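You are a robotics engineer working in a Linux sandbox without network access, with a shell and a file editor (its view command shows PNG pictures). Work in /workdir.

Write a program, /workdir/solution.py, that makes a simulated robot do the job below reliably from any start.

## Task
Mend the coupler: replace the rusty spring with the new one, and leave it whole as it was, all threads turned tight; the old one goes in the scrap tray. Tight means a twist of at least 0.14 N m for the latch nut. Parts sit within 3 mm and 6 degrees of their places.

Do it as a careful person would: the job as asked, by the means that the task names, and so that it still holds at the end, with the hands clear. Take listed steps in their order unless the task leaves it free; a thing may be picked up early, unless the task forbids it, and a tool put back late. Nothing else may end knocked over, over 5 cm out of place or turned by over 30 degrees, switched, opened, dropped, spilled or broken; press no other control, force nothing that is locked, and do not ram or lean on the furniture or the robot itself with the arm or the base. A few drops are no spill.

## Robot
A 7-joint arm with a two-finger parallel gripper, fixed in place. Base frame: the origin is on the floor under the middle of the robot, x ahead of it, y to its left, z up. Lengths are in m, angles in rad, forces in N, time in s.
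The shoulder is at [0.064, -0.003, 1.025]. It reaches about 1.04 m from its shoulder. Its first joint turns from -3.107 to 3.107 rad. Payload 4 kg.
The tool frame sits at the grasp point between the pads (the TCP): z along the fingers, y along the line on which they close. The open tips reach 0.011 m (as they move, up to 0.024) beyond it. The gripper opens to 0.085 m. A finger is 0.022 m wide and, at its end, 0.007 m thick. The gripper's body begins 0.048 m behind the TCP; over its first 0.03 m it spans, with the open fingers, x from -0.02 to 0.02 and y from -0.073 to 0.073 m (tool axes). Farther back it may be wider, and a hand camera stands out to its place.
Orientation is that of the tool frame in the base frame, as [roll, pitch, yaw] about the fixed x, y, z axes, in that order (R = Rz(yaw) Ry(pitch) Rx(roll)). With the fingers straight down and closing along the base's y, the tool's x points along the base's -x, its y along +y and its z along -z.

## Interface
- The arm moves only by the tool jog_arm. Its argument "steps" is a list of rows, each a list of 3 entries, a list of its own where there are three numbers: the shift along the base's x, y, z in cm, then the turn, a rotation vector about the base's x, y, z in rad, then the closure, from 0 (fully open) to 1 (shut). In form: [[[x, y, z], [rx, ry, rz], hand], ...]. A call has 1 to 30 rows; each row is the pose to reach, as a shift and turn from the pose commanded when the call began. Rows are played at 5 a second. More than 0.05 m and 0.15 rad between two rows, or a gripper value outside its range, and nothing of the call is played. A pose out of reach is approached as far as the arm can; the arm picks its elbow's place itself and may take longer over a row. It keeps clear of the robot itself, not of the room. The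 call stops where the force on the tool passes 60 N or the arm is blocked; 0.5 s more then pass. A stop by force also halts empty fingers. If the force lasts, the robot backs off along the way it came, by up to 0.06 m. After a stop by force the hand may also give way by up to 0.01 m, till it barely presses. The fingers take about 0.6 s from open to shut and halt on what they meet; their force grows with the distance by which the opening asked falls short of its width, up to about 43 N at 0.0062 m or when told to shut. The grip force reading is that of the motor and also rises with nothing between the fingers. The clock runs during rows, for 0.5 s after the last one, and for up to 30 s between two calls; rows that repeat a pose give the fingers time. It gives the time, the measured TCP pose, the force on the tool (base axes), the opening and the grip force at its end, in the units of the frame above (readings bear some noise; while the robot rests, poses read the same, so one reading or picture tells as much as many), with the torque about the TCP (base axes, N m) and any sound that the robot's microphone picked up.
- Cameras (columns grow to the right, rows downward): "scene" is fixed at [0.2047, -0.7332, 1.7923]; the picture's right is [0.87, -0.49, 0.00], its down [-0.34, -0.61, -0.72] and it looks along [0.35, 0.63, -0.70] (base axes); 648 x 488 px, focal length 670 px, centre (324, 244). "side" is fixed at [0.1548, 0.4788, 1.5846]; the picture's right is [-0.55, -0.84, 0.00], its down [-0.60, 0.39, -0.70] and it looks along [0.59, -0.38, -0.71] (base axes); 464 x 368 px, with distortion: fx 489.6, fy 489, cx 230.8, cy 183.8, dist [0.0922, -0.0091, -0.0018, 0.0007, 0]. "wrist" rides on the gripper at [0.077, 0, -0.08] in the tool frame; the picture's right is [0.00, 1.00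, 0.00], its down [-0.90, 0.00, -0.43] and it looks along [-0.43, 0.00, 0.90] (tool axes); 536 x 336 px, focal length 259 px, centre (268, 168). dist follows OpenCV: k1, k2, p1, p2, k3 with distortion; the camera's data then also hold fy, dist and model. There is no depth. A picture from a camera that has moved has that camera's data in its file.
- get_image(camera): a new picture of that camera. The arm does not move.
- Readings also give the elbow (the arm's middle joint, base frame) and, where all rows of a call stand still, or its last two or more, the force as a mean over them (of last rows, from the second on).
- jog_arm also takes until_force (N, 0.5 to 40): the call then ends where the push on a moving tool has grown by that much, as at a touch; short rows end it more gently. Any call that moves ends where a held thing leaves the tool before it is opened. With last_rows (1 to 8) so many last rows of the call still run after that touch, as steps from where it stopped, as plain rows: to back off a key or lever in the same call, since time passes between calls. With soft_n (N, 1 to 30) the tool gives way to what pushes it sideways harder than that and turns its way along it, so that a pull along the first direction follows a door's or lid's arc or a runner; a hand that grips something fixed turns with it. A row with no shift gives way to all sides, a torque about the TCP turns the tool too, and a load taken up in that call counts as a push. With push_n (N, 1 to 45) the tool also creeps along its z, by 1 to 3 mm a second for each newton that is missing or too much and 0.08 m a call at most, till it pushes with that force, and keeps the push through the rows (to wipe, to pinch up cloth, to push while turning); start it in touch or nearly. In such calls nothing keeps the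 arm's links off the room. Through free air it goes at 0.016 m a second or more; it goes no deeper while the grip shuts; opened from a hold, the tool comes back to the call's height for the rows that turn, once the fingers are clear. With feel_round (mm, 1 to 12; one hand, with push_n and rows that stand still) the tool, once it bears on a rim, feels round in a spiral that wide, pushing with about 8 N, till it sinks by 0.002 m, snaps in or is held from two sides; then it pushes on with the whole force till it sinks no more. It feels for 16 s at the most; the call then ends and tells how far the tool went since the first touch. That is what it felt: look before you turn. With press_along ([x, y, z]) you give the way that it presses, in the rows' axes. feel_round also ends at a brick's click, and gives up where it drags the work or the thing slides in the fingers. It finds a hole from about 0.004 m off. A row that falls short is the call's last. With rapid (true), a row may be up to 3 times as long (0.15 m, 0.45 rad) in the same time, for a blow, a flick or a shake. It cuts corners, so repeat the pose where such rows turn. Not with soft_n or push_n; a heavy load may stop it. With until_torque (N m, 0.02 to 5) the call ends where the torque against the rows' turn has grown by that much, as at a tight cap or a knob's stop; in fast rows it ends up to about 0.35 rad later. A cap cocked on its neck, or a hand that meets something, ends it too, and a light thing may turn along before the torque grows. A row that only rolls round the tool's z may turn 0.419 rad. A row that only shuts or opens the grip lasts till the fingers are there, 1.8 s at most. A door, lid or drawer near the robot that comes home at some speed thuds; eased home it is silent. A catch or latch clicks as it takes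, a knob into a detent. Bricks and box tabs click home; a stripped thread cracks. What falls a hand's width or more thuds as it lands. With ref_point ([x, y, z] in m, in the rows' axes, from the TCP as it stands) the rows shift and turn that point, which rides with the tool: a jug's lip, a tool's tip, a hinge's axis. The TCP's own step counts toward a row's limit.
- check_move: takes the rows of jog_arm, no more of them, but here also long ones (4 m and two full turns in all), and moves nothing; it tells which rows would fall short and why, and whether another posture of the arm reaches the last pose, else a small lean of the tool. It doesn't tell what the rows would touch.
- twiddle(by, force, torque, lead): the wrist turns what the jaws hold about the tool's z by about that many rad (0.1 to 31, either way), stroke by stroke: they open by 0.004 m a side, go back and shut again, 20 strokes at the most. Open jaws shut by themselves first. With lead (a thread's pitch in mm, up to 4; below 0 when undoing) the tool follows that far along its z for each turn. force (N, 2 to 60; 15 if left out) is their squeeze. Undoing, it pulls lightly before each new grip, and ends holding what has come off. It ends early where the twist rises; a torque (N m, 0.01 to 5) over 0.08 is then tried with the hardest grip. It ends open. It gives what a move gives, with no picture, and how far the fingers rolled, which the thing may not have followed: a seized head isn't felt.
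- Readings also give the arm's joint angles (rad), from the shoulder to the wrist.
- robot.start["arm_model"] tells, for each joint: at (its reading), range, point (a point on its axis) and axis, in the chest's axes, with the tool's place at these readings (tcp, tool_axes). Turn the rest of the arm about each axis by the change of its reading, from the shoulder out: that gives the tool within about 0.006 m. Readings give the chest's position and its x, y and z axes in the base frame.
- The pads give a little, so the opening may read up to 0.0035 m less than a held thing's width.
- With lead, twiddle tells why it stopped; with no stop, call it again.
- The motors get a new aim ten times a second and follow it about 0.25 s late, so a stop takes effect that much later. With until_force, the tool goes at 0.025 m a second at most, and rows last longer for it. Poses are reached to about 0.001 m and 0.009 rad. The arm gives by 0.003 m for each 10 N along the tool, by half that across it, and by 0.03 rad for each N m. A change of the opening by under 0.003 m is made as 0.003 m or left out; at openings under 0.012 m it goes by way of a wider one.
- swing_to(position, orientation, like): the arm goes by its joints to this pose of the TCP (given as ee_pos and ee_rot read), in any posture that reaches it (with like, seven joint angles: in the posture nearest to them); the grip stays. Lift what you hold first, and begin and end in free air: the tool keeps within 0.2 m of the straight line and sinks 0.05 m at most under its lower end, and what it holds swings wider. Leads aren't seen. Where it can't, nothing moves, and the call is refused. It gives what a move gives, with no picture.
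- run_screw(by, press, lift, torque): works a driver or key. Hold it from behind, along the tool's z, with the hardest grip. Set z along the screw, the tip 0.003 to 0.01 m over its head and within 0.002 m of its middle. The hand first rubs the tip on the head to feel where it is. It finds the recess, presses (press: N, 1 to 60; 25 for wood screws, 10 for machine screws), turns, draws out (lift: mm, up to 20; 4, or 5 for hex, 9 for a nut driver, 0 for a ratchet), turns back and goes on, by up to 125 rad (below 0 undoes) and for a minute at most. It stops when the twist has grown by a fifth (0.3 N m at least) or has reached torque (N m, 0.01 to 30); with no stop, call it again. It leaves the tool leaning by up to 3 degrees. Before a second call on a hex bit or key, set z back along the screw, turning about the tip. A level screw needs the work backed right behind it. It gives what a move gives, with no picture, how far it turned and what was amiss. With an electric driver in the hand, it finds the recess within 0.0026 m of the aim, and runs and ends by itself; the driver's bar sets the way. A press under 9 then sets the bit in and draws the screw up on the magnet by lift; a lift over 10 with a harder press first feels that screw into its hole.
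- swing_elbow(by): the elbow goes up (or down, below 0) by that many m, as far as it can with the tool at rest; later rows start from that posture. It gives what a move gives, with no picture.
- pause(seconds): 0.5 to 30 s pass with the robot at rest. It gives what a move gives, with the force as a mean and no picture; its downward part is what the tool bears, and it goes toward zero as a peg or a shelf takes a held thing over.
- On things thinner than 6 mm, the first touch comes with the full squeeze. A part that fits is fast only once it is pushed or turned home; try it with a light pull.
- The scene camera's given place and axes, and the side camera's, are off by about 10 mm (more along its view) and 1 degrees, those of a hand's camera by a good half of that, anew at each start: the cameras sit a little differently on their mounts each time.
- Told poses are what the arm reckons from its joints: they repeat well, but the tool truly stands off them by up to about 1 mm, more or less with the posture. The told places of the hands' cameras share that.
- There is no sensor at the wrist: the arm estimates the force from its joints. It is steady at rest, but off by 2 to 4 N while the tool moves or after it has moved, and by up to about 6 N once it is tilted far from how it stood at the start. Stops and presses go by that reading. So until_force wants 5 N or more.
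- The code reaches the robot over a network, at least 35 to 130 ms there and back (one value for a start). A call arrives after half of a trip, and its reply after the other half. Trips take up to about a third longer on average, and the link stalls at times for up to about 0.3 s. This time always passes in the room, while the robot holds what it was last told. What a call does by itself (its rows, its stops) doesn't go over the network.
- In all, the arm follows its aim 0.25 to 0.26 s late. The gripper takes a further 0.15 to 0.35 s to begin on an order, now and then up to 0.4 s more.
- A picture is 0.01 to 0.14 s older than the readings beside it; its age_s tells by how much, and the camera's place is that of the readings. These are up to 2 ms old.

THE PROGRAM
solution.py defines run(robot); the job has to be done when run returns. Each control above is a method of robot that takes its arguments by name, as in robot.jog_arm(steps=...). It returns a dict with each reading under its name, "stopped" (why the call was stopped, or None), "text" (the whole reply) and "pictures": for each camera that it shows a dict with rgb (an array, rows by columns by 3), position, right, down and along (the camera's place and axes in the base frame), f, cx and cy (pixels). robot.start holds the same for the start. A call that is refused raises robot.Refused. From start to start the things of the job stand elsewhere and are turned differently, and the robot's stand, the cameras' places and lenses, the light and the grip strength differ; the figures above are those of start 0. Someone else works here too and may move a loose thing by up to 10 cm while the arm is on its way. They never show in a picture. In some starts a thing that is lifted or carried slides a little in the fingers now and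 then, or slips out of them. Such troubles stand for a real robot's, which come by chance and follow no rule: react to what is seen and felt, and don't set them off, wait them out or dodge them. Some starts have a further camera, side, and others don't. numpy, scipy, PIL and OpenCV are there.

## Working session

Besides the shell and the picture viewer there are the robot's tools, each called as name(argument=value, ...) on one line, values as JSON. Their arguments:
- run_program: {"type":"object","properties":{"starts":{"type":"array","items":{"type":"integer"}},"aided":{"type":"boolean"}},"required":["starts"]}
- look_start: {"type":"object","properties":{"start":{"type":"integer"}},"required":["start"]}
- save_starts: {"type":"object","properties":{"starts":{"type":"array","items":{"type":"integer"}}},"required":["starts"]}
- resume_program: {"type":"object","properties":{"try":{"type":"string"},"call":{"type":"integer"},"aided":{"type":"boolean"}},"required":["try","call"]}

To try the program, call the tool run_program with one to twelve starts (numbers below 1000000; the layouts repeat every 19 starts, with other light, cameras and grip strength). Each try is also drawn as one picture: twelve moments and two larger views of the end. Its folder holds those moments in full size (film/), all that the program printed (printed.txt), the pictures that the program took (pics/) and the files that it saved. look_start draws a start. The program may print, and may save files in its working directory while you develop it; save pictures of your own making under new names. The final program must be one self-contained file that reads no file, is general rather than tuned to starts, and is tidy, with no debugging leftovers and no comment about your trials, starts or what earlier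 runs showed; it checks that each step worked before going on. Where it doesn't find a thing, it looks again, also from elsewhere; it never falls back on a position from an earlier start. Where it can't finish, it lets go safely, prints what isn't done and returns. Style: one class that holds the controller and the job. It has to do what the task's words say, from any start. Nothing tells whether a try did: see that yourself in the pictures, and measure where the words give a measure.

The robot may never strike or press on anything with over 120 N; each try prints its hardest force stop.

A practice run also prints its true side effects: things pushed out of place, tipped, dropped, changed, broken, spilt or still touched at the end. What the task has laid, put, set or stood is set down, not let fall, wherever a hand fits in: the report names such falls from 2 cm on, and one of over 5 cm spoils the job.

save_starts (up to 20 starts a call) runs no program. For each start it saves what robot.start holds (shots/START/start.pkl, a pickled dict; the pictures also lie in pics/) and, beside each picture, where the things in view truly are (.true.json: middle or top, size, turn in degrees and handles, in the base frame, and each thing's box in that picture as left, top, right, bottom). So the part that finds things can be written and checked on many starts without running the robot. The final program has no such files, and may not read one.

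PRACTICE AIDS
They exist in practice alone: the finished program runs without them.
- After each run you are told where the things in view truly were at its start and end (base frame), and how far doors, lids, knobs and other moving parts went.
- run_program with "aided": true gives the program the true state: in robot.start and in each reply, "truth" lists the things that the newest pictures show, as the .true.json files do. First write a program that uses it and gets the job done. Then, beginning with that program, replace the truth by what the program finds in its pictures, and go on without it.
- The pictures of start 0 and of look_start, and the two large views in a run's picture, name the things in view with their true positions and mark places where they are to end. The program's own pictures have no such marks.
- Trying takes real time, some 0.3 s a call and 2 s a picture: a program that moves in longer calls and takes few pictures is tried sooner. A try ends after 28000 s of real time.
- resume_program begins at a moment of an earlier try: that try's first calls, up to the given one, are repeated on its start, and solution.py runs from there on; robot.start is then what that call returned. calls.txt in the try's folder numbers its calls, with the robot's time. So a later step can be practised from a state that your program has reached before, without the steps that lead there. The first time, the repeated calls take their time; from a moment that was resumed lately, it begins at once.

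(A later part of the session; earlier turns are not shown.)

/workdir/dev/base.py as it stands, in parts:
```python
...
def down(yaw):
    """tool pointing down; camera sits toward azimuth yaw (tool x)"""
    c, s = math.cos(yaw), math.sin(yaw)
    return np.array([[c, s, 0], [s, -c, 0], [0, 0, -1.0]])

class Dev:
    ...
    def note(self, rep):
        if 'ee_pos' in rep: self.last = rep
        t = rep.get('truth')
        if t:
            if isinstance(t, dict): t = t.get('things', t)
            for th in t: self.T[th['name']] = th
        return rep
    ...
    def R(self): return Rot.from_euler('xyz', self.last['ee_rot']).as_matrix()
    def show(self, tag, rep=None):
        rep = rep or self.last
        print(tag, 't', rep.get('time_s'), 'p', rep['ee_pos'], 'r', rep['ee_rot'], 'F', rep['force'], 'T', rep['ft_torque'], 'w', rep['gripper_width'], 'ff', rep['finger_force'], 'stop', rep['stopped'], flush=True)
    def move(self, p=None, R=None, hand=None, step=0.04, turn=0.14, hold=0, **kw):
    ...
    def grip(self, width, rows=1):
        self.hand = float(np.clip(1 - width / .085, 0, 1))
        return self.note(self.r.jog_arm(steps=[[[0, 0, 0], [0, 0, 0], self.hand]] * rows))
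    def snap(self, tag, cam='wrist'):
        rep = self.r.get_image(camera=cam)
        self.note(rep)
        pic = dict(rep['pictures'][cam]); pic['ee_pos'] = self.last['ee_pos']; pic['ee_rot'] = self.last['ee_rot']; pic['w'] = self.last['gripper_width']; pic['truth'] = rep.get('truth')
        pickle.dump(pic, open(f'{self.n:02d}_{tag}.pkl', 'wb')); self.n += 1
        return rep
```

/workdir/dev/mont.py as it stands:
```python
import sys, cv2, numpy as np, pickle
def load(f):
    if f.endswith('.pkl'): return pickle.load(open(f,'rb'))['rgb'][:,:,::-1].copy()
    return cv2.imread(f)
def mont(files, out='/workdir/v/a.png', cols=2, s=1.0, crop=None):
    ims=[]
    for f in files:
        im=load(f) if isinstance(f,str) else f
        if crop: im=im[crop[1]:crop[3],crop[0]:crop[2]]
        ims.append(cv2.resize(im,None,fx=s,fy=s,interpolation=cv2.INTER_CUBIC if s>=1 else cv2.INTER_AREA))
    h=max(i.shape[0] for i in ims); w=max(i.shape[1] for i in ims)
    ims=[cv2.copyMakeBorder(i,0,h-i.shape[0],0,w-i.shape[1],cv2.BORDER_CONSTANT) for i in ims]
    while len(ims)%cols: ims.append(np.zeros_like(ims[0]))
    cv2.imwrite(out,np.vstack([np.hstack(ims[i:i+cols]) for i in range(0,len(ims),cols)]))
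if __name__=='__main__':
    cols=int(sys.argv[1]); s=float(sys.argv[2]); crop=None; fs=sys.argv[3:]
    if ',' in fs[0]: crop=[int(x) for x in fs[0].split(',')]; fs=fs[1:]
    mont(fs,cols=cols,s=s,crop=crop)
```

View /workdir/v/a.png

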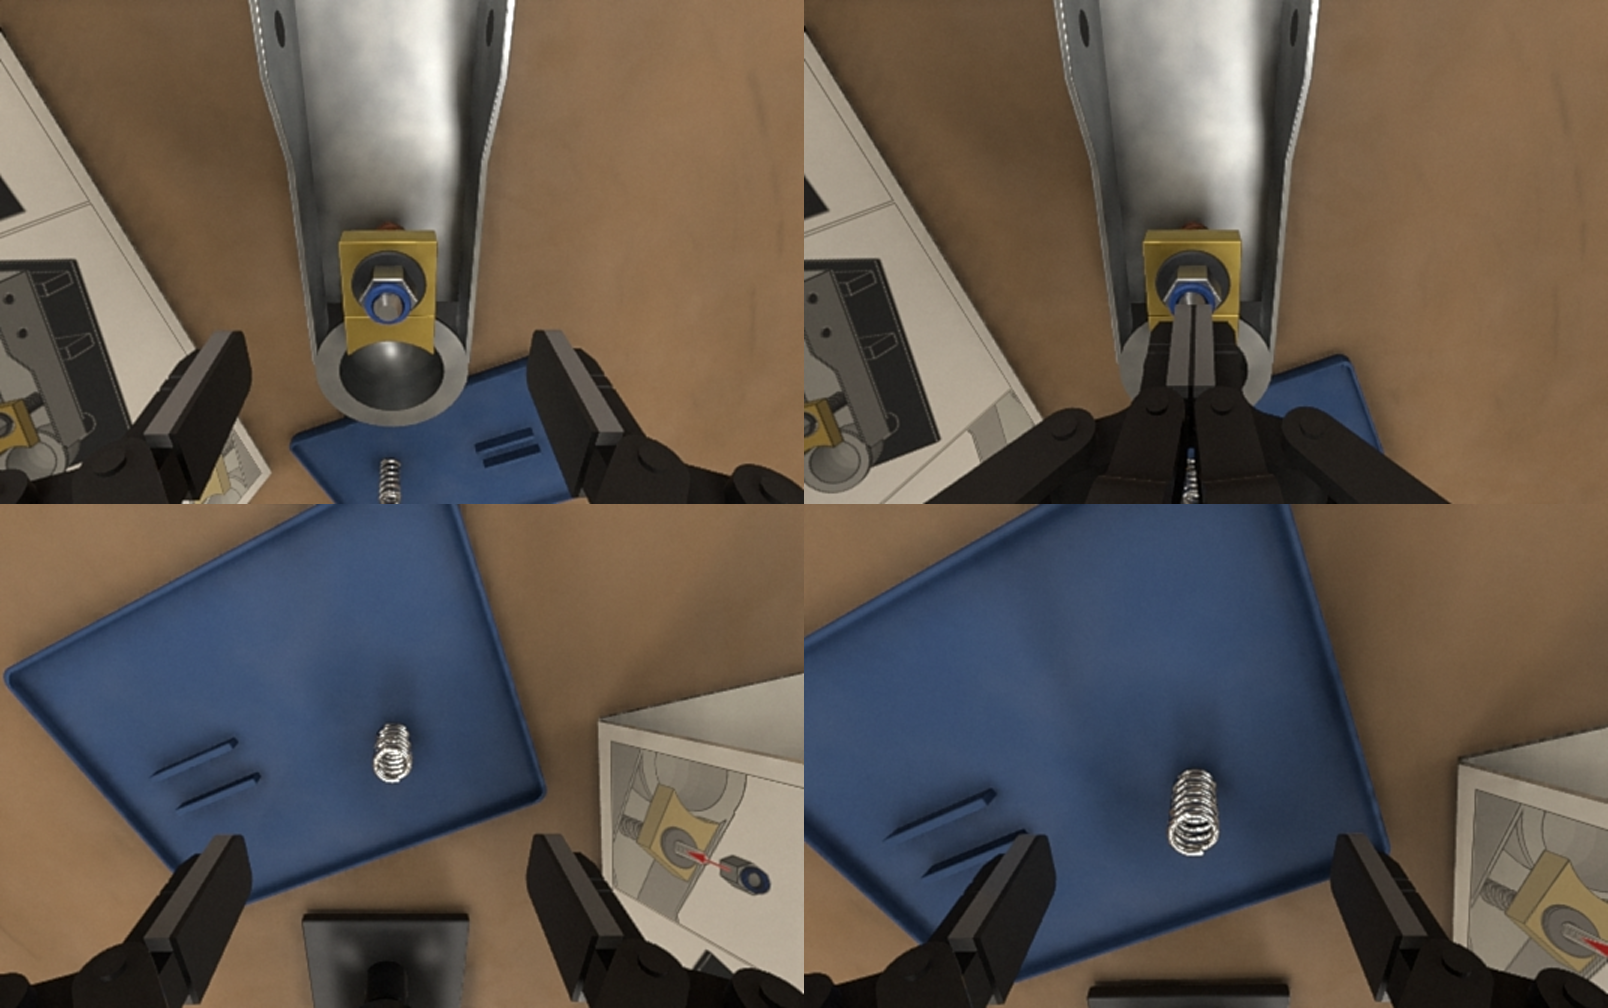

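```bash
cd /workdir && cat >> dev/base.py <<'EOF'
    def turn_to(self, az):
        """turn about z to camera azimuth az, the way that joint 7 allows"""
        cur = math.atan2(self.R[1, 0], self.R[0, 0]); q7 = self.last['joint angles'][6]
        dl = (az - cur + math.pi) % (2 * math.pi) - math.pi
        best = min([dl, dl + 2 * math.pi, dl - 2 * math.pi], key=lambda x: abs(q7 + x))
        n = int(math.ceil(abs(best) / 0.4))
        if n: self.note(self.r.jog_arm(steps=[[[0, 0, 0], [0, 0, best * i / n], self.hand] for i in range(1, n + 1)]))
    def exact(self, p, R, n=3, tag=None):
        for i in range(n):
            self.move(p, R)
            e = (self.p - p) * 1000; w = Rot.from_matrix(self.R @ R.T).as_rotvec() * 1000
            if tag: print(tag, 'err mm', e.round(2), 'mrad', w.round(1), 't', self.last['time_s'])
            if np.abs(e).max() < 0.2 and np.abs(w).max() < 3: break
EOF
cat > dev/e2.py <<'EOF'
def run(robot):
    d = Dev(robot)
    nut = np.array(d.T['latch nut']['centre']); yaw = math.radians(d.T['ball coupler']['yaw'])
    a = yaw
    d.move(d.p + [0, 0, 0.05]); d.turn_to(a)
    d.move([nut[0], nut[1], 1.05], down(a)); d.show('over')
    P = np.array([0.56, 0.1, 0.80])
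    d.move([P[0], P[1], 0.95], down(a))
    d.exact(P, down(a), 5, 'tab')
    for w in [0.085, 0.06, 0.045, 0.035, 0.025, 0.015]:
        d.grip(w)
        d.exact(np.array([P[0], P[1], 0.772]), down(a), 2)
        d.show('before')
        r = d.move([P[0], P[1], 0.745], down(a), step=0.002, until_force=6); d.show('touch %.3f' % w)
        r = d.note(robot.pause(seconds=0.5)); d.show('pause')
        d.move(d.p + [0, 0, 0.001]); d.show(' up1')
        d.move(d.p + [0, 0, 0.001]); d.show(' up2')
        d.move([P[0], P[1], 0.78], down(a))
    print(r['text'])
    d.move([P[0], P[1], 0.92], down(a))
    d.grip(0.032)
    a2 = a + math.radians(30)
    d.exact(np.array([nut[0], nut[1], 0.90]), down(a2), 5, 'nut')
    d.exact(np.array([nut[0], nut[1], 0.8655]), down(a2), 5, 'nut')
    d.snap('atnut'); d.show('atnut'); print(d.last['joint angles'])
    for k in range(4):
        r = d.note(robot.twiddle(by=-12, force=25, lead=-1.75)); print(r['text']); print({k: v for k, v in r.items() if k not in ('text', 'truth', 'pictures', 'chest axes')})
        d.hand = 1 - d.last['gripper_width'] / .085
        d.snap('tw'); print(d.T['latch nut'])
        if d.last['finger_force'] > 5: break
EOF
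cat dev/base.py dev/e2.py > solution.py
```

```text
(no output)
```

run_program(starts=[11], aided=true)

```text
start 11: the program ran to its end; ended at 294 s after 78 calls; force stops 0; side effects: cp nut is still touched; picture: runs/003_start11/film.png
truly, at the start (base frame, m): ball coupler middle [0.659, -0.038, 0.798], turned 74.0 degrees; new spring middle [0.585, -0.283, 0.761], turned 98.0 degrees; ball clamp middle [0.651, -0.067, 0.83], turned 74.0 degrees; latch washer middle [0.654, -0.058, 0.837], turned 74.0 degrees; latch nut middle [0.654, -0.058, 0.846], turned 74.0 degrees; rusty spring middle [0.654, -0.058, 0.807], turned 74.0 degrees; scrap top [0.677, 0.222, 0.744], turned 99.0 degrees; coupler leaflet middle [0.391, -0.051, 0.873], turned 88.0 degrees; latch parts tray middle [0.632, -0.297, 0.746], turned 98.0 degrees
truly, at the end (base frame, m): ball coupler middle [0.659, -0.038, 0.798], turned 74.0 degrees; new spring middle [0.585, -0.283, 0.761], turned 98.0 degrees; ball clamp middle [0.651, -0.067, 0.83], turned 74.0 degrees; latch washer middle [0.654, -0.058, 0.838], turned 74.0 degrees; latch nut middle [0.653, -0.058, 0.86], turned 146.0 degrees; rusty spring middle [0.654, -0.058, 0.807], turned 74.0 degrees; scrap top [0.677, 0.222, 0.744], turned 99.0 degrees; coupler leaflet middle [0.391, -0.051, 0.873], turned 88.0 degrees; latch parts tray middle [0.632, -0.297, 0.746], turned 98.0 degrees; scrap tray middle [0.677, 0.222, 0.754], turned 99.0 degrees; leg eye middle [0.93, 0.08, 0.752], turned 85.0 degrees; blue bullet plug middle [0.623, -0.434, 0.746], turned -90.0 degrees; brown bullet plug middle [0.623, 0.349, 0.746], turned -90.0 degrees; blue bullet plug middle [0.623, -0.466, 0.746], turned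 -90.0 degrees; blue test lead middle [0.496, -0.45, 0.742]
99, -0.78], 'ft_torque': [0.07, -0.04, 0.18], 'gripper_width': 0.0292, 'finger_force': 0.1, 'joint angles': [-0.154, 0.845, -0.113, 1.138, 0.089, 1.18, 0.726], 'elbow': [0.369, -0.0532, 1.3049], 'chest position': [-0.0001, -0.0001, 1.0248], 'fingers rolled': -12.008, 'strokes': 6}
{'name': 'latch nut', 'centre': [0.654, -0.058, 0.852], 'size': [0.019, 0.022, 0.014], 'yaw': 9.0, 'tilt': 0, 'foot_top_z': [0.845, 0.859]}
time_s: 284.2
ee_pos: [0.6537, -0.0572, 0.8757]
ee_rot: [-3.133, 0.019, 0.117]
force: [0.3, 0.4, -0.1]
mean force: [0.37, 0.48, -0.09]
ft_torque: [0.02, -0.09, 0.06]
gripper_width: 0.0292
finger_force: 0.1
joint angles: [-0.093, 0.838, 0.016, 1.129, -0.017, 1.196, 0.229]
elbow: [0.371, -0.034, 1.3059]
chest position: [-0.0001, -0.0001, 1.0248]
chest axes: [[1.0, 0.0, 0.0], [0.0, 1.0, 0.0], [0.0, 0.0, 1.0]]
fingers rolled: -12.008
strokes: 6
{'stopped': None, 'time_s': 284.2, 'ee_pos': [0.6537, -0.0572, 0.8757], 'ee_rot': [-3.133, 0.019, 0.117], 'force': [0.3, 0.4, -0.1], 'mean force': [0.37, 0.48, -0.09], 'ft_torque': [0.02, -0.09, 0.06], 'gripper_width': 0.0292, 'finger_force': 0.1, 'joint angles': [-0.093, 0.838, 0.016, 1.129, -0.017, 1.196, 0.229], 'elbow': [0.371, -0.034, 1.3059], 'chest position': [-0.0001, -0.0001, 1.0248], 'fingers rolled': -12.008, 'strokes': 6}
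{'name': 'latch nut', 'centre': [0.654, -0.058, 0.854], 'size': [0.019, 0.022, 0.014], 'yaw': -23.0, 'tilt': 0, 'foot_top_z': [0.847, 0.861]}
time_s: 293.6
ee_pos: [0.6542, -0.0573, 0.8813]
ee_rot: [3.138, -0.021, 3.082]
force: [0.3, 2.0, -2.3]
ft_torque: [-0.24, 0.14, 0.09]
gripper_width: 0.0187
finger_force: 28.8
joint angles: [-0.386, 0.932, -0.668, 1.1, 0.538, 1.295, 2.857]
elbow: [0.3681, -0.1332, 1.2789]
chest position: [-0.0001, -0.0001, 1.0248]
chest axes: [[1.0, 0.0, 0.0], [0.0, 1.0, 0.0], [0.0, 0.0, 1.0]]
fingers rolled: -2.967
strokes: 2
stopped: it has come off its thread and is still held
{'stopped': 'it has come off its thread and is still held', 'time_s': 293.6, 'ee_pos': [0.6542, -0.0573, 0.8813], 'ee_rot': [3.138, -0.021, 3.082], 'force': [0.3, 2.0, -2.3], 'ft_torque': [-0.24, 0.14, 0.09], 'gripper_width': 0.0187, 'finger_force': 28.8, 'joint angles': [-0.386, 0.932, -0.668, 1.1, 0.538, 1.295, 2.857], 'elbow': [0.3681, -0.1332, 1.2789], 'chest position': [-0.0001, -0.0001, 1.0248], 'fingers rolled': -2.967, 'strokes': 2}
{'name': 'latch nut', 'centre': [0.653, -0.058, 0.86], 'size': [0.019, 0.022, 0.014], 'yaw': 146.0, 'tilt': 1, 'foot_top_z': [0.853, 0.867]}
```

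```bash
cd /workdir; grep -E "^(tab|before|touch|pause| up|nut|atnut|over|time_s|ee_pos|fingers|strokes|\{'name)" runs/003_start11/printed.txt | sed -E 's/ r \[[^]]*\]//; s/ T \[[^]]*\]//' | cut -c1-140; R=runs/003_start11; python3 dev/mont.py 3 2 150,130,370,336 $R/00*.pkl $R/01*.pkl $R/04*.pkl
```

```text
over t 4.8 p [0.6539, -0.0588, 1.0497] F [0.7, 2.2, -0.5] w 0.0851 ff 0.1 stop None
tab err mm [ 0.8 -0.4 -0.8] mrad [ 3.  -0.3  1.5] t 7.9
tab err mm [0.1 0.5 0.5] mrad [ 3.  -0.3  1.5] t 8.7
tab err mm [-0.9  0.3  0.7] mrad [-9.1  0.9  1.5] t 9.6
tab err mm [ 0.2 -0.2 -0.9] mrad [ 3.5  4.8 -0.5] t 10.6
tab err mm [0.1 0.  0.4] mrad [ 8.2 -4.  -0.6] t 11.3
before t 13.6 p [0.5599, 0.0999, 0.772] F [0.4, 2.3, 0.2] w 0.0851 ff 0.0 stop None
touch 0.085 t 17.0 p [0.5602, 0.1, 0.7511] F [-1.2, 1.1, 0.9] w 0.0851 ff 0.1 stop stopped in row 14: the force on the tool changed by as mu
pause t 18.1 p [0.5604, 0.0999, 0.7511] F [-0.9, 0.9, 0.6] w 0.0851 ff 0.2 stop None
 up1 t 18.8 p [0.5604, 0.0998, 0.7522] F [-0.7, 1.0, -0.2] w 0.0851 ff 0.1 stop None
 up2 t 19.6 p [0.5607, 0.1, 0.7533] F [-0.5, 0.9, -0.8] w 0.0851 ff 0.1 stop None
before t 23.1 p [0.5601, 0.0997, 0.7724] F [-0.1, 0.6, -0.8] w 0.0605 ff 0.1 stop None
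touch 0.060 t 25.6 p [0.5603, 0.0994, 0.7589] F [-0.8, 0.6, 0.4] w 0.0605 ff 0.5 stop stopped in row 10: the force on the tool changed by as
pause t 26.7 p [0.5605, 0.0995, 0.759] F [-0.7, 0.8, 0.1] w 0.0605 ff 0.9 stop None
 up1 t 27.4 p [0.5595, 0.0991, 0.7601] F [-0.4, 1.4, -0.7] w 0.0605 ff 0.0 stop None
 up2 t 28.2 p [0.5598, 0.099, 0.7611] F [-0.7, 1.4, -1.0] w 0.0605 ff 0.1 stop None
before t 31.6 p [0.5608, 0.1, 0.7724] F [1.7, 1.0, -0.5] w 0.0452 ff 0.0 stop None
touch 0.045 t 33.9 p [0.5605, 0.0996, 0.762] F [0.9, 1.2, 0.7] w 0.0455 ff 0.2 stop stopped in row 9: the force on the tool changed by as mu
pause t 35.0 p [0.5605, 0.0996, 0.7621] F [1.3, 1.5, -0.2] w 0.0452 ff 0.0 stop None
 up1 t 35.7 p [0.5603, 0.0997, 0.7629] F [1.3, 1.3, -0.4] w 0.0452 ff 0.0 stop None
 up2 t 36.5 p [0.5606, 0.0996, 0.764] F [1.4, 1.6, -0.7] w 0.0452 ff 0.0 stop None
before t 39.9 p [0.5609, 0.0999, 0.7717] F [0.9, 1.4, -0.3] w 0.0353 ff 0.1 stop None
touch 0.035 t 42.0 p [0.5603, 0.0997, 0.7632] F [0.6, 1.6, 0.6] w 0.0353 ff 0.0 stop stopped in row 8: the force on the tool changed by as m
pause t 43.1 p [0.5605, 0.0996, 0.7632] F [0.7, 1.4, 0.4] w 0.0353 ff 0.2 stop None
 up1 t 43.9 p [0.5605, 0.0997, 0.7643] F [0.6, 1.2, -0.2] w 0.0353 ff 0.1 stop None
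 up2 t 44.6 p [0.5604, 0.0997, 0.7653] F [0.7, 1.1, -0.6] w 0.0353 ff 0.0 stop None
before t 48.2 p [0.5608, 0.0995, 0.7727] F [-0.2, 2.0, -0.8] w 0.0252 ff 0.0 stop None
touch 0.025 t 50.2 p [0.5601, 0.1, 0.7643] F [0.1, 1.3, 0.9] w 0.0252 ff 0.4 stop stopped in row 7: the force on the tool changed by as much
pause t 51.3 p [0.5603, 0.1001, 0.7644] F [0.3, 1.4, 0.2] w 0.0252 ff 0.1 stop None
 up1 t 52.1 p [0.5604, 0.1001, 0.7653] F [0.1, 1.4, -0.5] w 0.0252 ff 0.0 stop None
 up2 t 52.8 p [0.5605, 0.1, 0.7664] F [0.0, 1.6, -0.6] w 0.0252 ff 0.0 stop None
before t 56.7 p [0.561, 0.0999, 0.7732] F [-0.4, 1.8, -0.5] w 0.0151 ff 0.0 stop None
touch 0.015 t 58.8 p [0.5599, 0.0994, 0.7645] F [-0.5, 1.9, 0.6] w 0.0151 ff 0.1 stop stopped in row 8: the force on the tool changed by as 
pause t 59.8 p [0.56, 0.0994, 0.7645] F [-0.4, 2.0, 0.1] w 0.0151 ff 0.0 stop None
 up1 t 60.6 p [0.5601, 0.0996, 0.7654] F [-0.2, 1.9, -0.3] w 0.0151 ff 0.0 stop None
 up2 t 61.4 p [0.5602, 0.0997, 0.7665] F [-0.4, 2.0, -0.6] w 0.0151 ff 0.0 stop None
time_s: 59.8
ee_pos: [0.56, 0.0994, 0.7645]
nut err mm [ 0.3 -0.6  0.5] mrad [3.2 7.6 1.9] t 66.2
nut err mm [-0.4  0.6 -0.5] mrad [-1.6 -6.2 -0.1] t 67.0
nut err mm [-0.1 -0.2 -0.7] mrad [-2.  -4.2 -2.1] t 67.8
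nut err mm [0.3 0.  0.6] mrad [ 2.3  7.4 -0.1] t 68.5
nut err mm [0.1 0.1 0.4] mrad [-2.  -4.2 -0.1] t 69.3
nut err mm [ 0.1 -0.2 -0.4] mrad [ 0.6  5.9 -2.1] t 70.2
nut err mm [-0.1  0.   0.8] mrad [-1.6 -2.   4.9] t 71.1
nut err mm [-0.1  0.  -0.9] mrad [-1.8 -1.1 -3.1] t 71.9
nut err mm [-0.3  0.1  0.3] mrad [-1.6 -2.  -3.1] t 72.6
nut err mm [ 0.1 -0.2 -0.6] mrad [6.4 3.3 4.9] t 73.4
atnut t 73.4 p [0.6541, -0.0582, 0.8649] F [0.6, 1.3, -0.1] w 0.0324 ff 0.0 stop None
time_s: 143.2
ee_pos: [0.6538, -0.0577, 0.8678]
fingers rolled: -12.008
strokes: 5
{'name': 'latch nut', 'centre': [0.654, -0.058, 0.849], 'size': [0.019, 0.022, 0.014], 'yaw': 42.0, 'tilt': 0, 'foot_top_z': [0.842, 0.856]}
time_s: 212.2
ee_pos: [0.6537, -0.0573, 0.8716]
fingers rolled: -12.008
strokes: 6
{'name': 'latch nut', 'centre': [0.654, -0.058, 0.852], 'size': [0.019, 0.022, 0.014], 'yaw': 9.0, 'tilt': 0, 'foot_top_z': [0.845, 0.859]}
time_s: 284.2
ee_pos: [0.6537, -0.0572, 0.8757]
fingers rolled: -12.008
strokes: 6
{'name': 'latch nut', 'centre': [0.654, -0.058, 0.854], 'size': [0.019, 0.022, 0.014], 'yaw': -23.0, 'tilt': 0, 'foot_top_z': [0.847, 0.861]
time_s: 293.6
ee_pos: [0.6542, -0.0573, 0.8813]
fingers rolled: -2.967
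strokes: 2
{'name': 'latch nut', 'centre': [0.653, -0.058, 0.86], 'size': [0.019, 0.022, 0.014], 'yaw': 146.0, 'tilt': 1, 'foot_top_z': [0.853, 0.867]}
```

View /workdir/v/a.png

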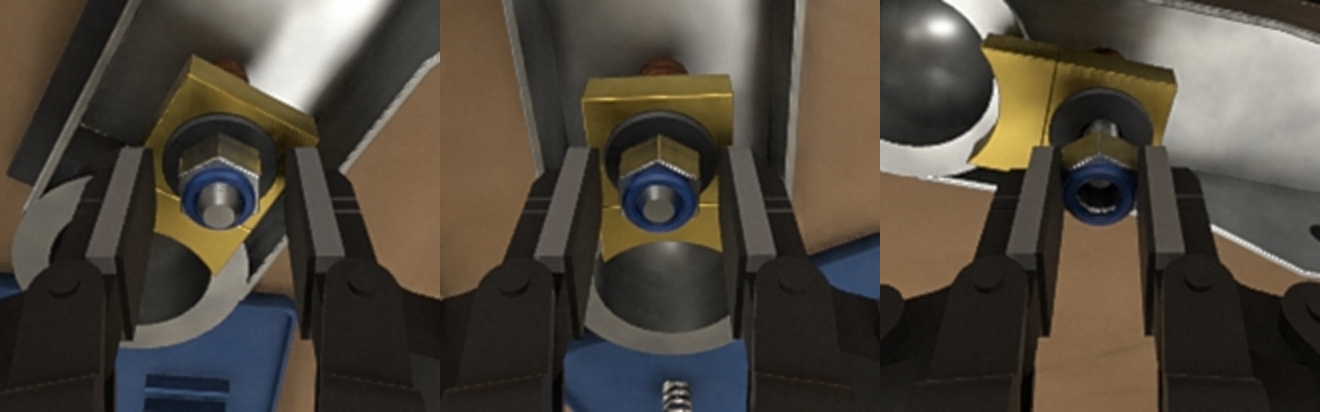

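```bash
cd /workdir && cat > dev/e3.py <<'EOF'
def run(robot):
    d = Dev(robot)
    nut = np.array(d.T['latch nut']['centre']); yaw = math.radians(d.T['ball coupler']['yaw'])
    a = yaw
    d.move(d.p + [0, 0, 0.05]); d.turn_to(a)
    d.move([nut[0], nut[1], 1.05], down(a))
    P = np.array([nut[0], nut[1], 0.90]); R = down(a)
    d.move(P, R); d.move(P, R)
    def rel(v, n=1, hold=0, tag=''):
        v = np.array(v, float) / 10
        rows = [[(v * min(i, n) / n).tolist(), [0, 0, 0], 0.5] for i in range(1, n + 1 + hold)]
        d.note(robot.jog_arm(steps=rows))
        print(tag, ((d.p - P) * 1000).round(1), (Rot.from_matrix(d.R @ R.T).as_rotvec() * 1000).round(0), d.last['force'], d.last['joint angles'], d.last['time_s'])
    for i in range(3): rel([0, 0, 0], tag='zero')
    for i in range(3):
        rel([0, 0, 20], 2, tag='up'); rel([0, 0, -20], 2, tag='dn')
    for i in range(2):
        rel([0, 0, 20], 10, 5, tag='upslow'); rel([0, 0, -20], 10, 5, tag='dnslow')
    for i in range(6): rel([0.2, 0, 0], tag='x+.2')
    for i in range(6): rel([-0.2, 0, 0], tag='x-.2')
    for i in range(5): rel([0, 0.3, 0], tag='y+.3')
    for i in range(5): rel([0, -0.3, 0], tag='y-.3')
    for i in range(3):
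        d.note(robot.pause(seconds=3)); print('pause', ((d.p - P) * 1000).round(1))
EOF
cat dev/base.py dev/e3.py > solution.py
```

```text
(no output)
```

run_program(starts=[11], aided=true)

```text
start 11: the program ran to its end; ended at 57 s after 43 calls; force stops 0; side effects: none; picture: runs/004_start11/film.png
truly, at the start (base frame, m): ball coupler middle [0.659, -0.038, 0.798], turned 74.0 degrees; new spring middle [0.585, -0.283, 0.761], turned 98.0 degrees; ball clamp middle [0.651, -0.067, 0.83], turned 74.0 degrees; latch washer middle [0.654, -0.058, 0.837], turned 74.0 degrees; latch nut middle [0.654, -0.058, 0.846], turned 74.0 degrees; rusty spring middle [0.654, -0.058, 0.807], turned 74.0 degrees; scrap top [0.677, 0.222, 0.744], turned 99.0 degrees; coupler leaflet middle [0.391, -0.051, 0.873], turned 88.0 degrees; latch parts tray middle [0.632, -0.297, 0.746], turned 98.0 degrees
truly, at the end (base frame, m): ball coupler middle [0.659, -0.038, 0.798], turned 74.0 degrees; new spring middle [0.585, -0.283, 0.761], turned 98.0 degrees; ball clamp middle [0.651, -0.067, 0.83], turned 74.0 degrees; latch washer middle [0.654, -0.058, 0.837], turned 74.0 degrees; latch nut middle [0.654, -0.058, 0.846], turned 74.0 degrees; rusty spring middle [0.654, -0.058, 0.807], turned 74.0 degrees; scrap top [0.677, 0.222, 0.744], turned 99.0 degrees; coupler leaflet middle [0.391, -0.051, 0.873], turned 88.0 degrees; latch parts tray middle [0.632, -0.297, 0.746], turned 98.0 degrees; scrap tray middle [0.677, 0.222, 0.754], turned 99.0 degrees; leg eye middle [0.93, 0.08, 0.752], turned 85.0 degrees; blue bullet plug middle [0.623, -0.434, 0.746], turned -90.0 degrees; blue bullet plug middle [0.623, -0.466, 0.746], turned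 -90.0 degrees; brown bullet plug middle [0.623, 0.349, 0.746], turned -90.0 degrees
 1.365] 29.8
x+.2 [ 0.2 -0.4 -0.2] [-1.  4.  3.] [-0.6, 1.6, -0.3] [-0.129, 0.806, -0.061, 1.115, 0.047, 1.225, 1.365] 30.6
x+.2 [ 0.2 -0.4 -0.2] [-1.  4.  3.] [-0.6, 1.6, -0.2] [-0.129, 0.806, -0.061, 1.115, 0.047, 1.225, 1.365] 31.4
x+.2 [ 0.2 -0.4 -0.2] [-1.  4.  3.] [-0.6, 1.7, -0.3] [-0.129, 0.806, -0.061, 1.115, 0.047, 1.225, 1.365] 32.1
x+.2 [ 1.1  0.1 -0.3] [-1.  4.  3.] [-0.6, 1.6, -0.5] [-0.127, 0.808, -0.061, 1.112, 0.047, 1.227, 1.365] 32.9
x+.2 [ 0.7 -0.3 -0.1] [-1.  4.  3.] [-0.7, 1.7, -0.4] [-0.129, 0.806, -0.061, 1.114, 0.047, 1.227, 1.365] 33.6
x+.2 [ 0.7 -0.3 -0.1] [-1.  4.  3.] [-0.6, 1.7, -0.4] [-0.129, 0.806, -0.061, 1.114, 0.047, 1.227, 1.365] 34.4
x-.2 [ 0.7 -0.3 -0.2] [-1.  4.  3.] [-0.6, 1.7, -0.4] [-0.129, 0.806, -0.061, 1.114, 0.047, 1.227, 1.365] 35.2
x-.2 [ 0.7 -0.3 -0.1] [-1.  4.  3.] [-0.6, 1.7, -0.4] [-0.129, 0.806, -0.061, 1.114, 0.047, 1.227, 1.365] 35.9
x-.2 [ 0.7 -0.3 -0.1] [-1.  4.  3.] [-0.6, 1.7, -0.5] [-0.129, 0.806, -0.061, 1.114, 0.047, 1.227, 1.365] 36.7
x-.2 [ 0.7 -0.3 -0.1] [-1.  4.  3.] [-0.6, 1.7, -0.4] [-0.129, 0.806, -0.061, 1.114, 0.047, 1.227, 1.365] 37.5
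x-.2 [ 0.7 -0.3 -0.1] [-1.  4.  3.] [-0.7, 1.7, -0.5] [-0.129, 0.806, -0.061, 1.114, 0.047, 1.227, 1.365] 38.2
x-.2 [ 0.7 -0.3 -0.1] [-1.  4.  3.] [-0.6, 1.7, -0.5] [-0.129, 0.806, -0.061, 1.114, 0.047, 1.227, 1.365] 39.0
y+.3 [ 0.7 -0.3 -0.1] [-1.  4.  3.] [-0.6, 1.7, -0.5] [-0.129, 0.806, -0.061, 1.114, 0.047, 1.227, 1.365] 39.8
y+.3 [0.1 0.7 0. ] [-1.  4.  3.] [-0.5, 1.3, -0.5] [-0.127, 0.805, -0.061, 1.117, 0.047, 1.225, 1.363] 40.5
y+.3 [0.1 0.6 0.2] [-1.  4.  3.] [-0.5, 1.3, -0.5] [-0.127, 0.805, -0.061, 1.115, 0.047, 1.225, 1.363] 41.3
y+.3 [0.1 0.6 0.1] [-1.  4.  3.] [-0.5, 1.3, -0.5] [-0.127, 0.805, -0.061, 1.115, 0.047, 1.225, 1.363] 42.0
y+.3 [0.1 0.6 0.1] [-1.  4.  3.] [-0.5, 1.2, -0.6] [-0.127, 0.805, -0.061, 1.115, 0.047, 1.225, 1.363] 42.8
y-.3 [0.1 0.6 0.1] [-1.  4.  3.] [-0.4, 1.2, -0.5] [-0.127, 0.805, -0.061, 1.115, 0.047, 1.225, 1.363] 43.6
y-.3 [0.1 0.6 0.1] [-1.  4.  3.] [-0.5, 1.2, -0.5] [-0.127, 0.805, -0.061, 1.115, 0.047, 1.225, 1.363] 44.3
y-.3 [0.1 0.6 0.1] [-1.  4.  3.] [-0.5, 1.3, -0.6] [-0.127, 0.805, -0.061, 1.115, 0.047, 1.225, 1.363] 45.1
y-.3 [0.1 0.6 0.1] [-1.  4.  3.] [-0.4, 1.2, -0.6] [-0.127, 0.805, -0.061, 1.115, 0.047, 1.225, 1.363] 45.9
y-.3 [ 0.8 -0.6 -0.1] [-1.  4.  3.] [-0.7, 1.4, -0.2] [-0.129, 0.806, -0.061, 1.112, 0.047, 1.227, 1.365] 46.6
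pause [ 0.7 -0.4 -0.1]
pause [ 0.7 -0.4 -0.1]
pause [ 0.7 -0.4 -0.1]
```

```bash
cd /workdir; cat runs/004_start11/printed.txt | cut -c1-150
```

```text
zero [ 0.4 -0.7  0.1] [-1.  4.  3.] [0.8, 1.6, -0.9] [-0.138, 0.806, -0.079, 1.114, 0.061, 1.227, 1.358] 8.1
zero [ 0.4 -0.7  0.1] [-1.  4.  3.] [0.8, 1.6, -0.9] [-0.138, 0.806, -0.079, 1.114, 0.061, 1.227, 1.358] 8.8
zero [ 0.4 -0.7  0.1] [-1.  4.  3.] [0.9, 1.6, -0.8] [-0.138, 0.806, -0.079, 1.114, 0.061, 1.227, 1.358] 9.6
up [ 0.3 -0.4 20.7] [1. 3. 3.] [0.8, 1.4, -1.5] [-0.138, 0.789, -0.082, 1.082, 0.061, 1.276, 1.358] 10.6
dn [ 0.3 -0.5 -0.8] [-1.  4.  3.] [1.1, 1.5, -0.2] [-0.138, 0.808, -0.082, 1.114, 0.063, 1.227, 1.356] 11.5
up [ 0.2 -0.4 20.1] [1. 3. 3.] [0.4, 0.7, -1.3] [-0.14, 0.789, -0.084, 1.082, 0.063, 1.276, 1.358] 12.5
dn [ 0.  -0.7 -0.6] [-1.  4.  3.] [-0.5, -0.2, 0.5] [-0.126, 0.806, -0.054, 1.117, 0.042, 1.225, 1.37] 13.4
up [ 0.4 -0.5 20.1] [0. 2. 3.] [0.1, 0.7, -1.1] [-0.126, 0.787, -0.056, 1.084, 0.042, 1.274, 1.37] 14.4
dn [-0.1 -0.9  0.1] [-1.  4.  3.] [0.9, 0.6, 0.3] [-0.127, 0.805, -0.056, 1.117, 0.044, 1.225, 1.368] 15.5
upslow [-0.3 -0.3 19.7] [-1.  4.  3.] [1.0, 0.1, -0.7] [-0.127, 0.787, -0.058, 1.086, 0.044, 1.274, 1.368] 19.1
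dnslow [ 0.1 -0.2  0.3] [-1.  4.  3.] [-0.1, 0.5, -1.0] [-0.127, 0.805, -0.059, 1.115, 0.045, 1.225, 1.367] 22.7
upslow [-0.4 -0.4 19.7] [-1.  4.  3.] [-0.3, 0.9, -2.2] [-0.127, 0.787, -0.061, 1.086, 0.045, 1.274, 1.367] 26.3
dnslow [ 0.3 -0.4 -0.1] [-1.  4.  3.] [-0.6, 1.6, -0.3] [-0.129, 0.806, -0.061, 1.115, 0.047, 1.225, 1.365] 29.8
x+.2 [ 0.2 -0.4 -0.2] [-1.  4.  3.] [-0.6, 1.6, -0.3] [-0.129, 0.806, -0.061, 1.115, 0.047, 1.225, 1.365] 30.6
x+.2 [ 0.2 -0.4 -0.2] [-1.  4.  3.] [-0.6, 1.6, -0.2] [-0.129, 0.806, -0.061, 1.115, 0.047, 1.225, 1.365] 31.4
x+.2 [ 0.2 -0.4 -0.2] [-1.  4.  3.] [-0.6, 1.7, -0.3] [-0.129, 0.806, -0.061, 1.115, 0.047, 1.225, 1.365] 32.1
x+.2 [ 1.1  0.1 -0.3] [-1.  4.  3.] [-0.6, 1.6, -0.5] [-0.127, 0.808, -0.061, 1.112, 0.047, 1.227, 1.365] 32.9
x+.2 [ 0.7 -0.3 -0.1] [-1.  4.  3.] [-0.7, 1.7, -0.4] [-0.129, 0.806, -0.061, 1.114, 0.047, 1.227, 1.365] 33.6
x+.2 [ 0.7 -0.3 -0.1] [-1.  4.  3.] [-0.6, 1.7, -0.4] [-0.129, 0.806, -0.061, 1.114, 0.047, 1.227, 1.365] 34.4
x-.2 [ 0.7 -0.3 -0.2] [-1.  4.  3.] [-0.6, 1.7, -0.4] [-0.129, 0.806, -0.061, 1.114, 0.047, 1.227, 1.365] 35.2
x-.2 [ 0.7 -0.3 -0.1] [-1.  4.  3.] [-0.6, 1.7, -0.4] [-0.129, 0.806, -0.061, 1.114, 0.047, 1.227, 1.365] 35.9
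x-.2 [ 0.7 -0.3 -0.1] [-1.  4.  3.] [-0.6, 1.7, -0.5] [-0.129, 0.806, -0.061, 1.114, 0.047, 1.227, 1.365] 36.7
x-.2 [ 0.7 -0.3 -0.1] [-1.  4.  3.] [-0.6, 1.7, -0.4] [-0.129, 0.806, -0.061, 1.114, 0.047, 1.227, 1.365] 37.5
x-.2 [ 0.7 -0.3 -0.1] [-1.  4.  3.] [-0.7, 1.7, -0.5] [-0.129, 0.806, -0.061, 1.114, 0.047, 1.227, 1.365] 38.2
x-.2 [ 0.7 -0.3 -0.1] [-1.  4.  3.] [-0.6, 1.7, -0.5] [-0.129, 0.806, -0.061, 1.114, 0.047, 1.227, 1.365] 39.0
y+.3 [ 0.7 -0.3 -0.1] [-1.  4.  3.] [-0.6, 1.7, -0.5] [-0.129, 0.806, -0.061, 1.114, 0.047, 1.227, 1.365] 39.8
y+.3 [0.1 0.7 0. ] [-1.  4.  3.] [-0.5, 1.3, -0.5] [-0.127, 0.805, -0.061, 1.117, 0.047, 1.225, 1.363] 40.5
y+.3 [0.1 0.6 0.2] [-1.  4.  3.] [-0.5, 1.3, -0.5] [-0.127, 0.805, -0.061, 1.115, 0.047, 1.225, 1.363] 41.3
y+.3 [0.1 0.6 0.1] [-1.  4.  3.] [-0.5, 1.3, -0.5] [-0.127, 0.805, -0.061, 1.115, 0.047, 1.225, 1.363] 42.0
y+.3 [0.1 0.6 0.1] [-1.  4.  3.] [-0.5, 1.2, -0.6] [-0.127, 0.805, -0.061, 1.115, 0.047, 1.225, 1.363] 42.8
y-.3 [0.1 0.6 0.1] [-1.  4.  3.] [-0.4, 1.2, -0.5] [-0.127, 0.805, -0.061, 1.115, 0.047, 1.225, 1.363] 43.6
y-.3 [0.1 0.6 0.1] [-1.  4.  3.] [-0.5, 1.2, -0.5] [-0.127, 0.805, -0.061, 1.115, 0.047, 1.225, 1.363] 44.3
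y-.3 [0.1 0.6 0.1] [-1.  4.  3.] [-0.5, 1.3, -0.6] [-0.127, 0.805, -0.061, 1.115, 0.047, 1.225, 1.363] 45.1
y-.3 [0.1 0.6 0.1] [-1.  4.  3.] [-0.4, 1.2, -0.6] [-0.127, 0.805, -0.061, 1.115, 0.047, 1.225, 1.363] 45.9
y-.3 [ 0.8 -0.6 -0.1] [-1.  4.  3.] [-0.7, 1.4, -0.2] [-0.129, 0.806, -0.061, 1.112, 0.047, 1.227, 1.365] 46.6
pause [ 0.7 -0.4 -0.1]
pause [ 0.7 -0.4 -0.1]
pause [ 0.7 -0.4 -0.1]
```

```bash
cd /workdir && cat > dev/base.py <<'EOF'
import numpy as np, cv2, pickle, os, math, json
from scipy.spatial.transform import Rotation as Rot
LOG = open('log.txt', 'w')
def log(*a):
    print(*a, file=LOG, flush=True)
np.set_printoptions(precision=4, suppress=True, linewidth=200)
UP = np.array([0, 0, 1.0])
def wrap(a): return (a + math.pi) % (2 * math.pi) - math.pi
def down(yaw, lean=(0, 0, 0)):
    c, s = math.cos(yaw), math.sin(yaw)
    return Rot.from_rotvec(lean).as_matrix() @ np.array([[c, s, 0], [s, -c, 0], [0, 0, -1.0]])
def split(R):
    ax = np.cross(-UP, R[:, 2]); n = np.linalg.norm(ax)
    lean = ax / n * math.atan2(n, -R[2, 2]) if n > 1e-9 else np.zeros(3)
    D = Rot.from_rotvec(-lean).as_matrix() @ R
    return math.atan2(D[1, 0], D[0, 0]), lean
def tip(w): return float(np.interp(w, [0, .015, .025, .035, .045, .06, .085], [.0245, .0247, .0244, .0234, .0222, .0192, .0113]))

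class Dev:
    def __init__(self, robot):
        self.r = robot
        self.last = robot.start
        self.hand = 1.0 if self.last['finger_force'] > 5 else 1 - min(self.last['gripper_width'], .085) / .085
        self.n = 0
        self.T = {}
        self.note(robot.start); self.rebase()
    def rebase(self): self.cp, self.cR = self.p, self.R
    def note(self, rep):
        if 'ee_pos' in rep: self.last = rep
        for th in rep.get('truth') or []: self.T[th['name']] = th
        return rep
    @property
    def p(self): return np.array(self.last['ee_pos'])
    @property
    def R(self): return Rot.from_euler('xyz', self.last['ee_rot']).as_matrix()
    def show(self, tag):
        rep = self.last
        log(tag, 't', rep.get('time_s'), 'p', rep['ee_pos'], 'F', rep['force'], 'w', rep['gripper_width'], 'ff', rep['finger_force'], (rep['stopped'] or '')[:60], rep.get('sound', ''))
    def tr(self, name):
        t = self.T[name]; log('   ', name, t['centre'], t['yaw'], t['tilt'])
    def move(self, p=None, R=None, width=None, step=0.04, turn=0.14, hold=0, **kw):
        if width is not None: self.hand = float(np.clip(1 - width / .085, 0, 1))
        p = self.cp if p is None else np.array(p, float); R = self.cR if R is None else R
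        a0, l0 = split(self.cR); a1, l1 = split(R)
        rad = lambda q: math.atan2(q[1], q[0] - .06)
        q7 = self.last['joint angles'][6] - wrap(rad(p) - rad(self.cp))
        da = wrap(a1 - a0)
        if abs(q7 + da) > 2.9 and abs(da) > 0.3: da = min([da, da + 2 * math.pi, da - 2 * math.pi], key=lambda x: abs(q7 + x))
        p0 = self.cp
        n = max(1, int(math.ceil(max(np.linalg.norm(p - p0) / step, (abs(da) + np.linalg.norm(l1 - l0)) / turn))))
        poses = [(p0 + (p - p0) * min(i, n) / n, down(a0 + da * min(i, n) / n, l0 + (l1 - l0) * min(i, n) / n)) for i in range(1, n + 1 + hold)]
        chunk = 20 if abs(da) > 2.5 else 30
        while poses:
            part, poses = poses[:chunk], poses[chunk:]
            rows = [[((q - self.cp) * 100).tolist(), Rot.from_matrix(Q @ self.cR.T).as_rotvec().tolist(), self.hand] for q, Q in part]
            rep = self.note(self.r.jog_arm(steps=rows, **kw))
            self.cp, self.cR = part[-1]
            if rep['stopped'] or np.linalg.norm(self.p - self.cp) > 0.004 or kw.get('push_n'):
                self.rebase(); break
            if not kw:
                self.cp = self.cp + 0.3 * (self.p - self.cp)
                self.cR = Rot.from_rotvec(0.3 * Rot.from_matrix(self.R @ self.cR.T).as_rotvec()).as_matrix() @ self.cR
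        return rep
    def grip(self, width, rows=1):
        self.hand = float(np.clip(1 - width / .085, 0, 1))
        return self.note(self.r.jog_arm(steps=[[[0, 0, 0], [0, 0, 0], self.hand]] * rows))
    def snap(self, tag, cam='wrist'):
        rep = self.r.get_image(camera=cam)
        self.note(rep)
        pic = dict(rep['pictures'][cam]); pic['ee_pos'] = self.last['ee_pos']; pic['ee_rot'] = self.last['ee_rot']; pic['w'] = self.last['gripper_width']; pic['truth'] = rep.get('truth')
        pickle.dump(pic, open(f'{self.n:02d}_{tag}.pkl', 'wb')); self.n += 1
        return rep
EOF
cat > dev/e4.py <<'EOF'
def run(robot):
    d = Dev(robot)
    S = np.array([0.6538, -0.0578]); a = math.radians(74); R = down(a)
    at = lambda xy, z: np.array([xy[0], xy[1], z])
    def park(xy, z, wopen, tag, name):
        d.move(at(S, 0.91), step=0.005); d.show(tag + ' lifted'); d.move(at(S, 0.91), R); d.snap(tag + '_held'); d.tr(name)
        d.move(at(xy, 0.91), R); d.move(at(xy, z + 0.008), R); d.snap(tag + '_held2')
        d.move(at(xy, z - 0.006), R, step=0.002, until_force=5); d.show(tag + ' down')
        d.grip(wopen); d.snap(tag + '_rel'); d.tr(name)
        d.move(at(xy, 0.81), R); d.snap(tag + '_parked'); d.tr(name)
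        d.move(at(xy, 0.91), R); d.move(at(S, 0.91), R)
    d.hand = 1 - 0.014 / .085
    park([0.55, 0.10], 0.768, 0.032, 'nut', 'latch nut')
    d.grip(0.036); d.move(at(S, 0.89), R); d.snap('washer'); d.move(at(S, 0.866), R)
    d.move(at(S, 0.854), R, step=0.002, until_force=5); d.show('touch clamp')
    d.move(d.cp + [0, 0, 0.0007]); d.show('raised'); d.grip(0.026); d.show('gripped'); d.snap('washer_grip')
    park([0.54, 0.03], 0.7635, 0.038, 'washer', 'latch washer')
    d.grip(0.05); d.move(at(S, 0.89), R); d.snap('clamp'); d.move(at(S, 0.8255 + 0.023), R, step=0.01); d.show('at clamp')
    d.grip(0.033); d.show('gripped'); d.snap('clamp_grip')
    park([0.535, -0.06], 0.7645, 0.05, 'clamp', 'ball clamp')
    d.grip(0.03); d.move(at(S, 0.89), R); d.snap('spring'); d.move(at(S, 0.808 + 0.0245), R, step=0.01); d.show('at spring')
    d.grip(0.013); d.show('gripped'); d.snap('spring_grip')
    park([0.66, 0.20], 0.7865, 0.035, 'rusty', 'rusty spring')
    d.move(at(S, 0.89), R); d.snap('stud'); d.move(at(S, 0.86), R); d.snap('stud'); d.move(at(S, 0.91), R)
EOF
cat dev/base.py dev/e4.py > solution.py
```

```text
(no output)
```

resume_program(try="runs/003_start11", call=77, aided=true)

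```text
start 11: the program ran to its end; ended at 375 s after 77 calls; force stops 0; side effects: none; picture: runs/005_start11/film.png
truly, at the start (base frame, m): ball coupler middle [0.659, -0.038, 0.798], turned 74.0 degrees; new spring middle [0.585, -0.283, 0.761], turned 98.0 degrees; ball clamp middle [0.651, -0.067, 0.83], turned 74.0 degrees; latch washer middle [0.654, -0.058, 0.837], turned 74.0 degrees; latch nut middle [0.654, -0.058, 0.846], turned 74.0 degrees; rusty spring middle [0.654, -0.058, 0.807], turned 74.0 degrees; scrap top [0.677, 0.222, 0.744], turned 99.0 degrees; coupler leaflet middle [0.391, -0.051, 0.873], turned 88.0 degrees; latch parts tray middle [0.632, -0.297, 0.746], turned 98.0 degrees
truly, at the end (base frame, m): ball coupler middle [0.659, -0.038, 0.798], turned 74.0 degrees; new spring middle [0.585, -0.283, 0.761], turned 98.0 degrees; ball clamp middle [0.533, -0.07, 0.746], turned 74.0 degrees; latch washer middle [0.535, -0.06, 0.753], turned 72.0 degrees; latch nut middle [0.55, 0.1, 0.747], turned 44.0 degrees; rusty spring middle [0.66, 0.2, 0.761], turned 74.0 degrees; scrap top [0.677, 0.222, 0.744], turned 99.0 degrees; coupler leaflet middle [0.391, -0.051, 0.873], turned 88.0 degrees; latch parts tray middle [0.632, -0.297, 0.746], turned 98.0 degrees; scrap tray middle [0.677, 0.222, 0.754], turned 99.0 degrees; leg eye middle [0.93, 0.08, 0.752], turned 85.0 degrees; blue bullet plug middle [0.623, -0.434, 0.746], turned -90.0 degrees; brown bullet plug middle [0.623, 0.349, 0.746], turned -90.0 degrees; blue bullet plug middle [0.623, -0.466, 0.746], turned -90.0 degrees
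```

```bash
cd /workdir; ls runs; cat runs/005*/log.txt | cut -c1-170; ls runs/005*/*.pkl | xargs -n1 basename | tr '\n' ' '
```

```text
002_start11
003_start11
004_start11
005_start11
nut lifted t 295.4 p [0.654, -0.0572, 0.9104] F [-0.6, 1.3, -1.4] w 0.0187 ff 18.1  
    latch nut [0.654, -0.058, 0.889] 44.0 1
nut down t 303.5 p [0.55, 0.0999, 0.7682] F [0.8, 1.7, -0.1] w 0.0187 ff 17.7 stopped in row 6: the force on the tool changed by as much a 
    latch nut [0.55, 0.1, 0.747] 44.0 0
    latch nut [0.55, 0.1, 0.747] 44.0 0
touch clamp t 315.1 p [0.6537, -0.0576, 0.8572] F [1.0, 0.0, 1.3] w 0.0367 ff 1.1 stopped in row 7: the force on the tool changed by as much a 
raised t 315.8 p [0.6537, -0.0576, 0.8573] F [1.0, -0.1, 0.7] w 0.0367 ff 1.2  
gripped t 317.0 p [0.6555, -0.058, 0.8585] F [3.5, -0.7, 0.6] w 0.0324 ff 18.5  
washer lifted t 318.1 p [0.654, -0.0576, 0.8684] F [0.2, 0.7, -1.2] w 0.0259 ff 0.1 stopped in row 3: the held thing left the tool; the commande 
    latch washer [0.654, -0.058, 0.838] 74.0 1
washer down t 324.1 p [0.5404, 0.0303, 0.7641] F [-0.8, 1.6, 0.2] w 0.0259 ff 0.0 stopped in row 6: the force on the tool changed by as much a 
    latch washer [0.654, -0.058, 0.838] 74.0 1
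    latch washer [0.654, -0.058, 0.838] 74.0 1
at clamp t 333.8 p [0.6535, -0.0581, 0.8482] F [-0.3, 2.0, 0.5] w 0.05 ff 0.0  
gripped t 335.7 p [0.6536, -0.0582, 0.8485] F [-0.3, 2.2, 0.1] w 0.038 ff 17.0  
clamp lifted t 338.9 p [0.654, -0.0582, 0.9103] F [-0.3, 0.7, -3.1] w 0.038 ff 16.8  
    ball clamp [0.651, -0.067, 0.891] 74.0 1
clamp down t 345.5 p [0.536, -0.06, 0.7643] F [-0.3, 1.2, 0.5] w 0.038 ff 16.9 stopped in row 7: the force on the tool changed by as much a 
    ball clamp [0.533, -0.07, 0.746] 74.0 0
    ball clamp [0.533, -0.07, 0.746] 74.0 0
at spring t 354.9 p [0.6534, -0.0576, 0.8321] F [0.9, 1.3, 0.3] w 0.0295 ff 0.0  
gripped t 356.7 p [0.6533, -0.0576, 0.8321] F [0.8, 1.3, 0.5] w 0.0173 ff 17.2  
rusty lifted t 360.6 p [0.6532, -0.0576, 0.9104] F [0.7, 1.3, -2.1] w 0.0173 ff 17.3  
    rusty spring [0.653, -0.058, 0.885] 74.0 0
rusty down t 366.8 p [0.6601, 0.2, 0.7863] F [0.5, 1.6, -1.3] w 0.0173 ff 17.0 stopped in row 7: the force on the tool changed by as much a 
    rusty spring [0.66, 0.2, 0.761] 74.0 0
    rusty spring [0.66, 0.2, 0.761] 74.0 0
00_nut_held.pkl 01_nut_held2.pkl 02_nut_rel.pkl 03_nut_parked.pkl 04_washer.pkl 05_washer_grip.pkl 06_washer_held.pkl 07_washer_held2.pkl 08_washer_rel.pkl 09_washer_parked.pkl 10_clamp.pkl 11_clamp_grip.pkl 12_clamp_held.pkl 13_clamp_held2.pkl 14_clamp_rel.pkl 15_clamp_parked.pkl 16_spring.pkl 17_spring_grip.pkl 18_rusty_held.pkl 19_rusty_held2.pkl 20_rusty_rel.pkl 21_rusty_parked.pkl 22_stud.pkl 23_stud.pkl 
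```

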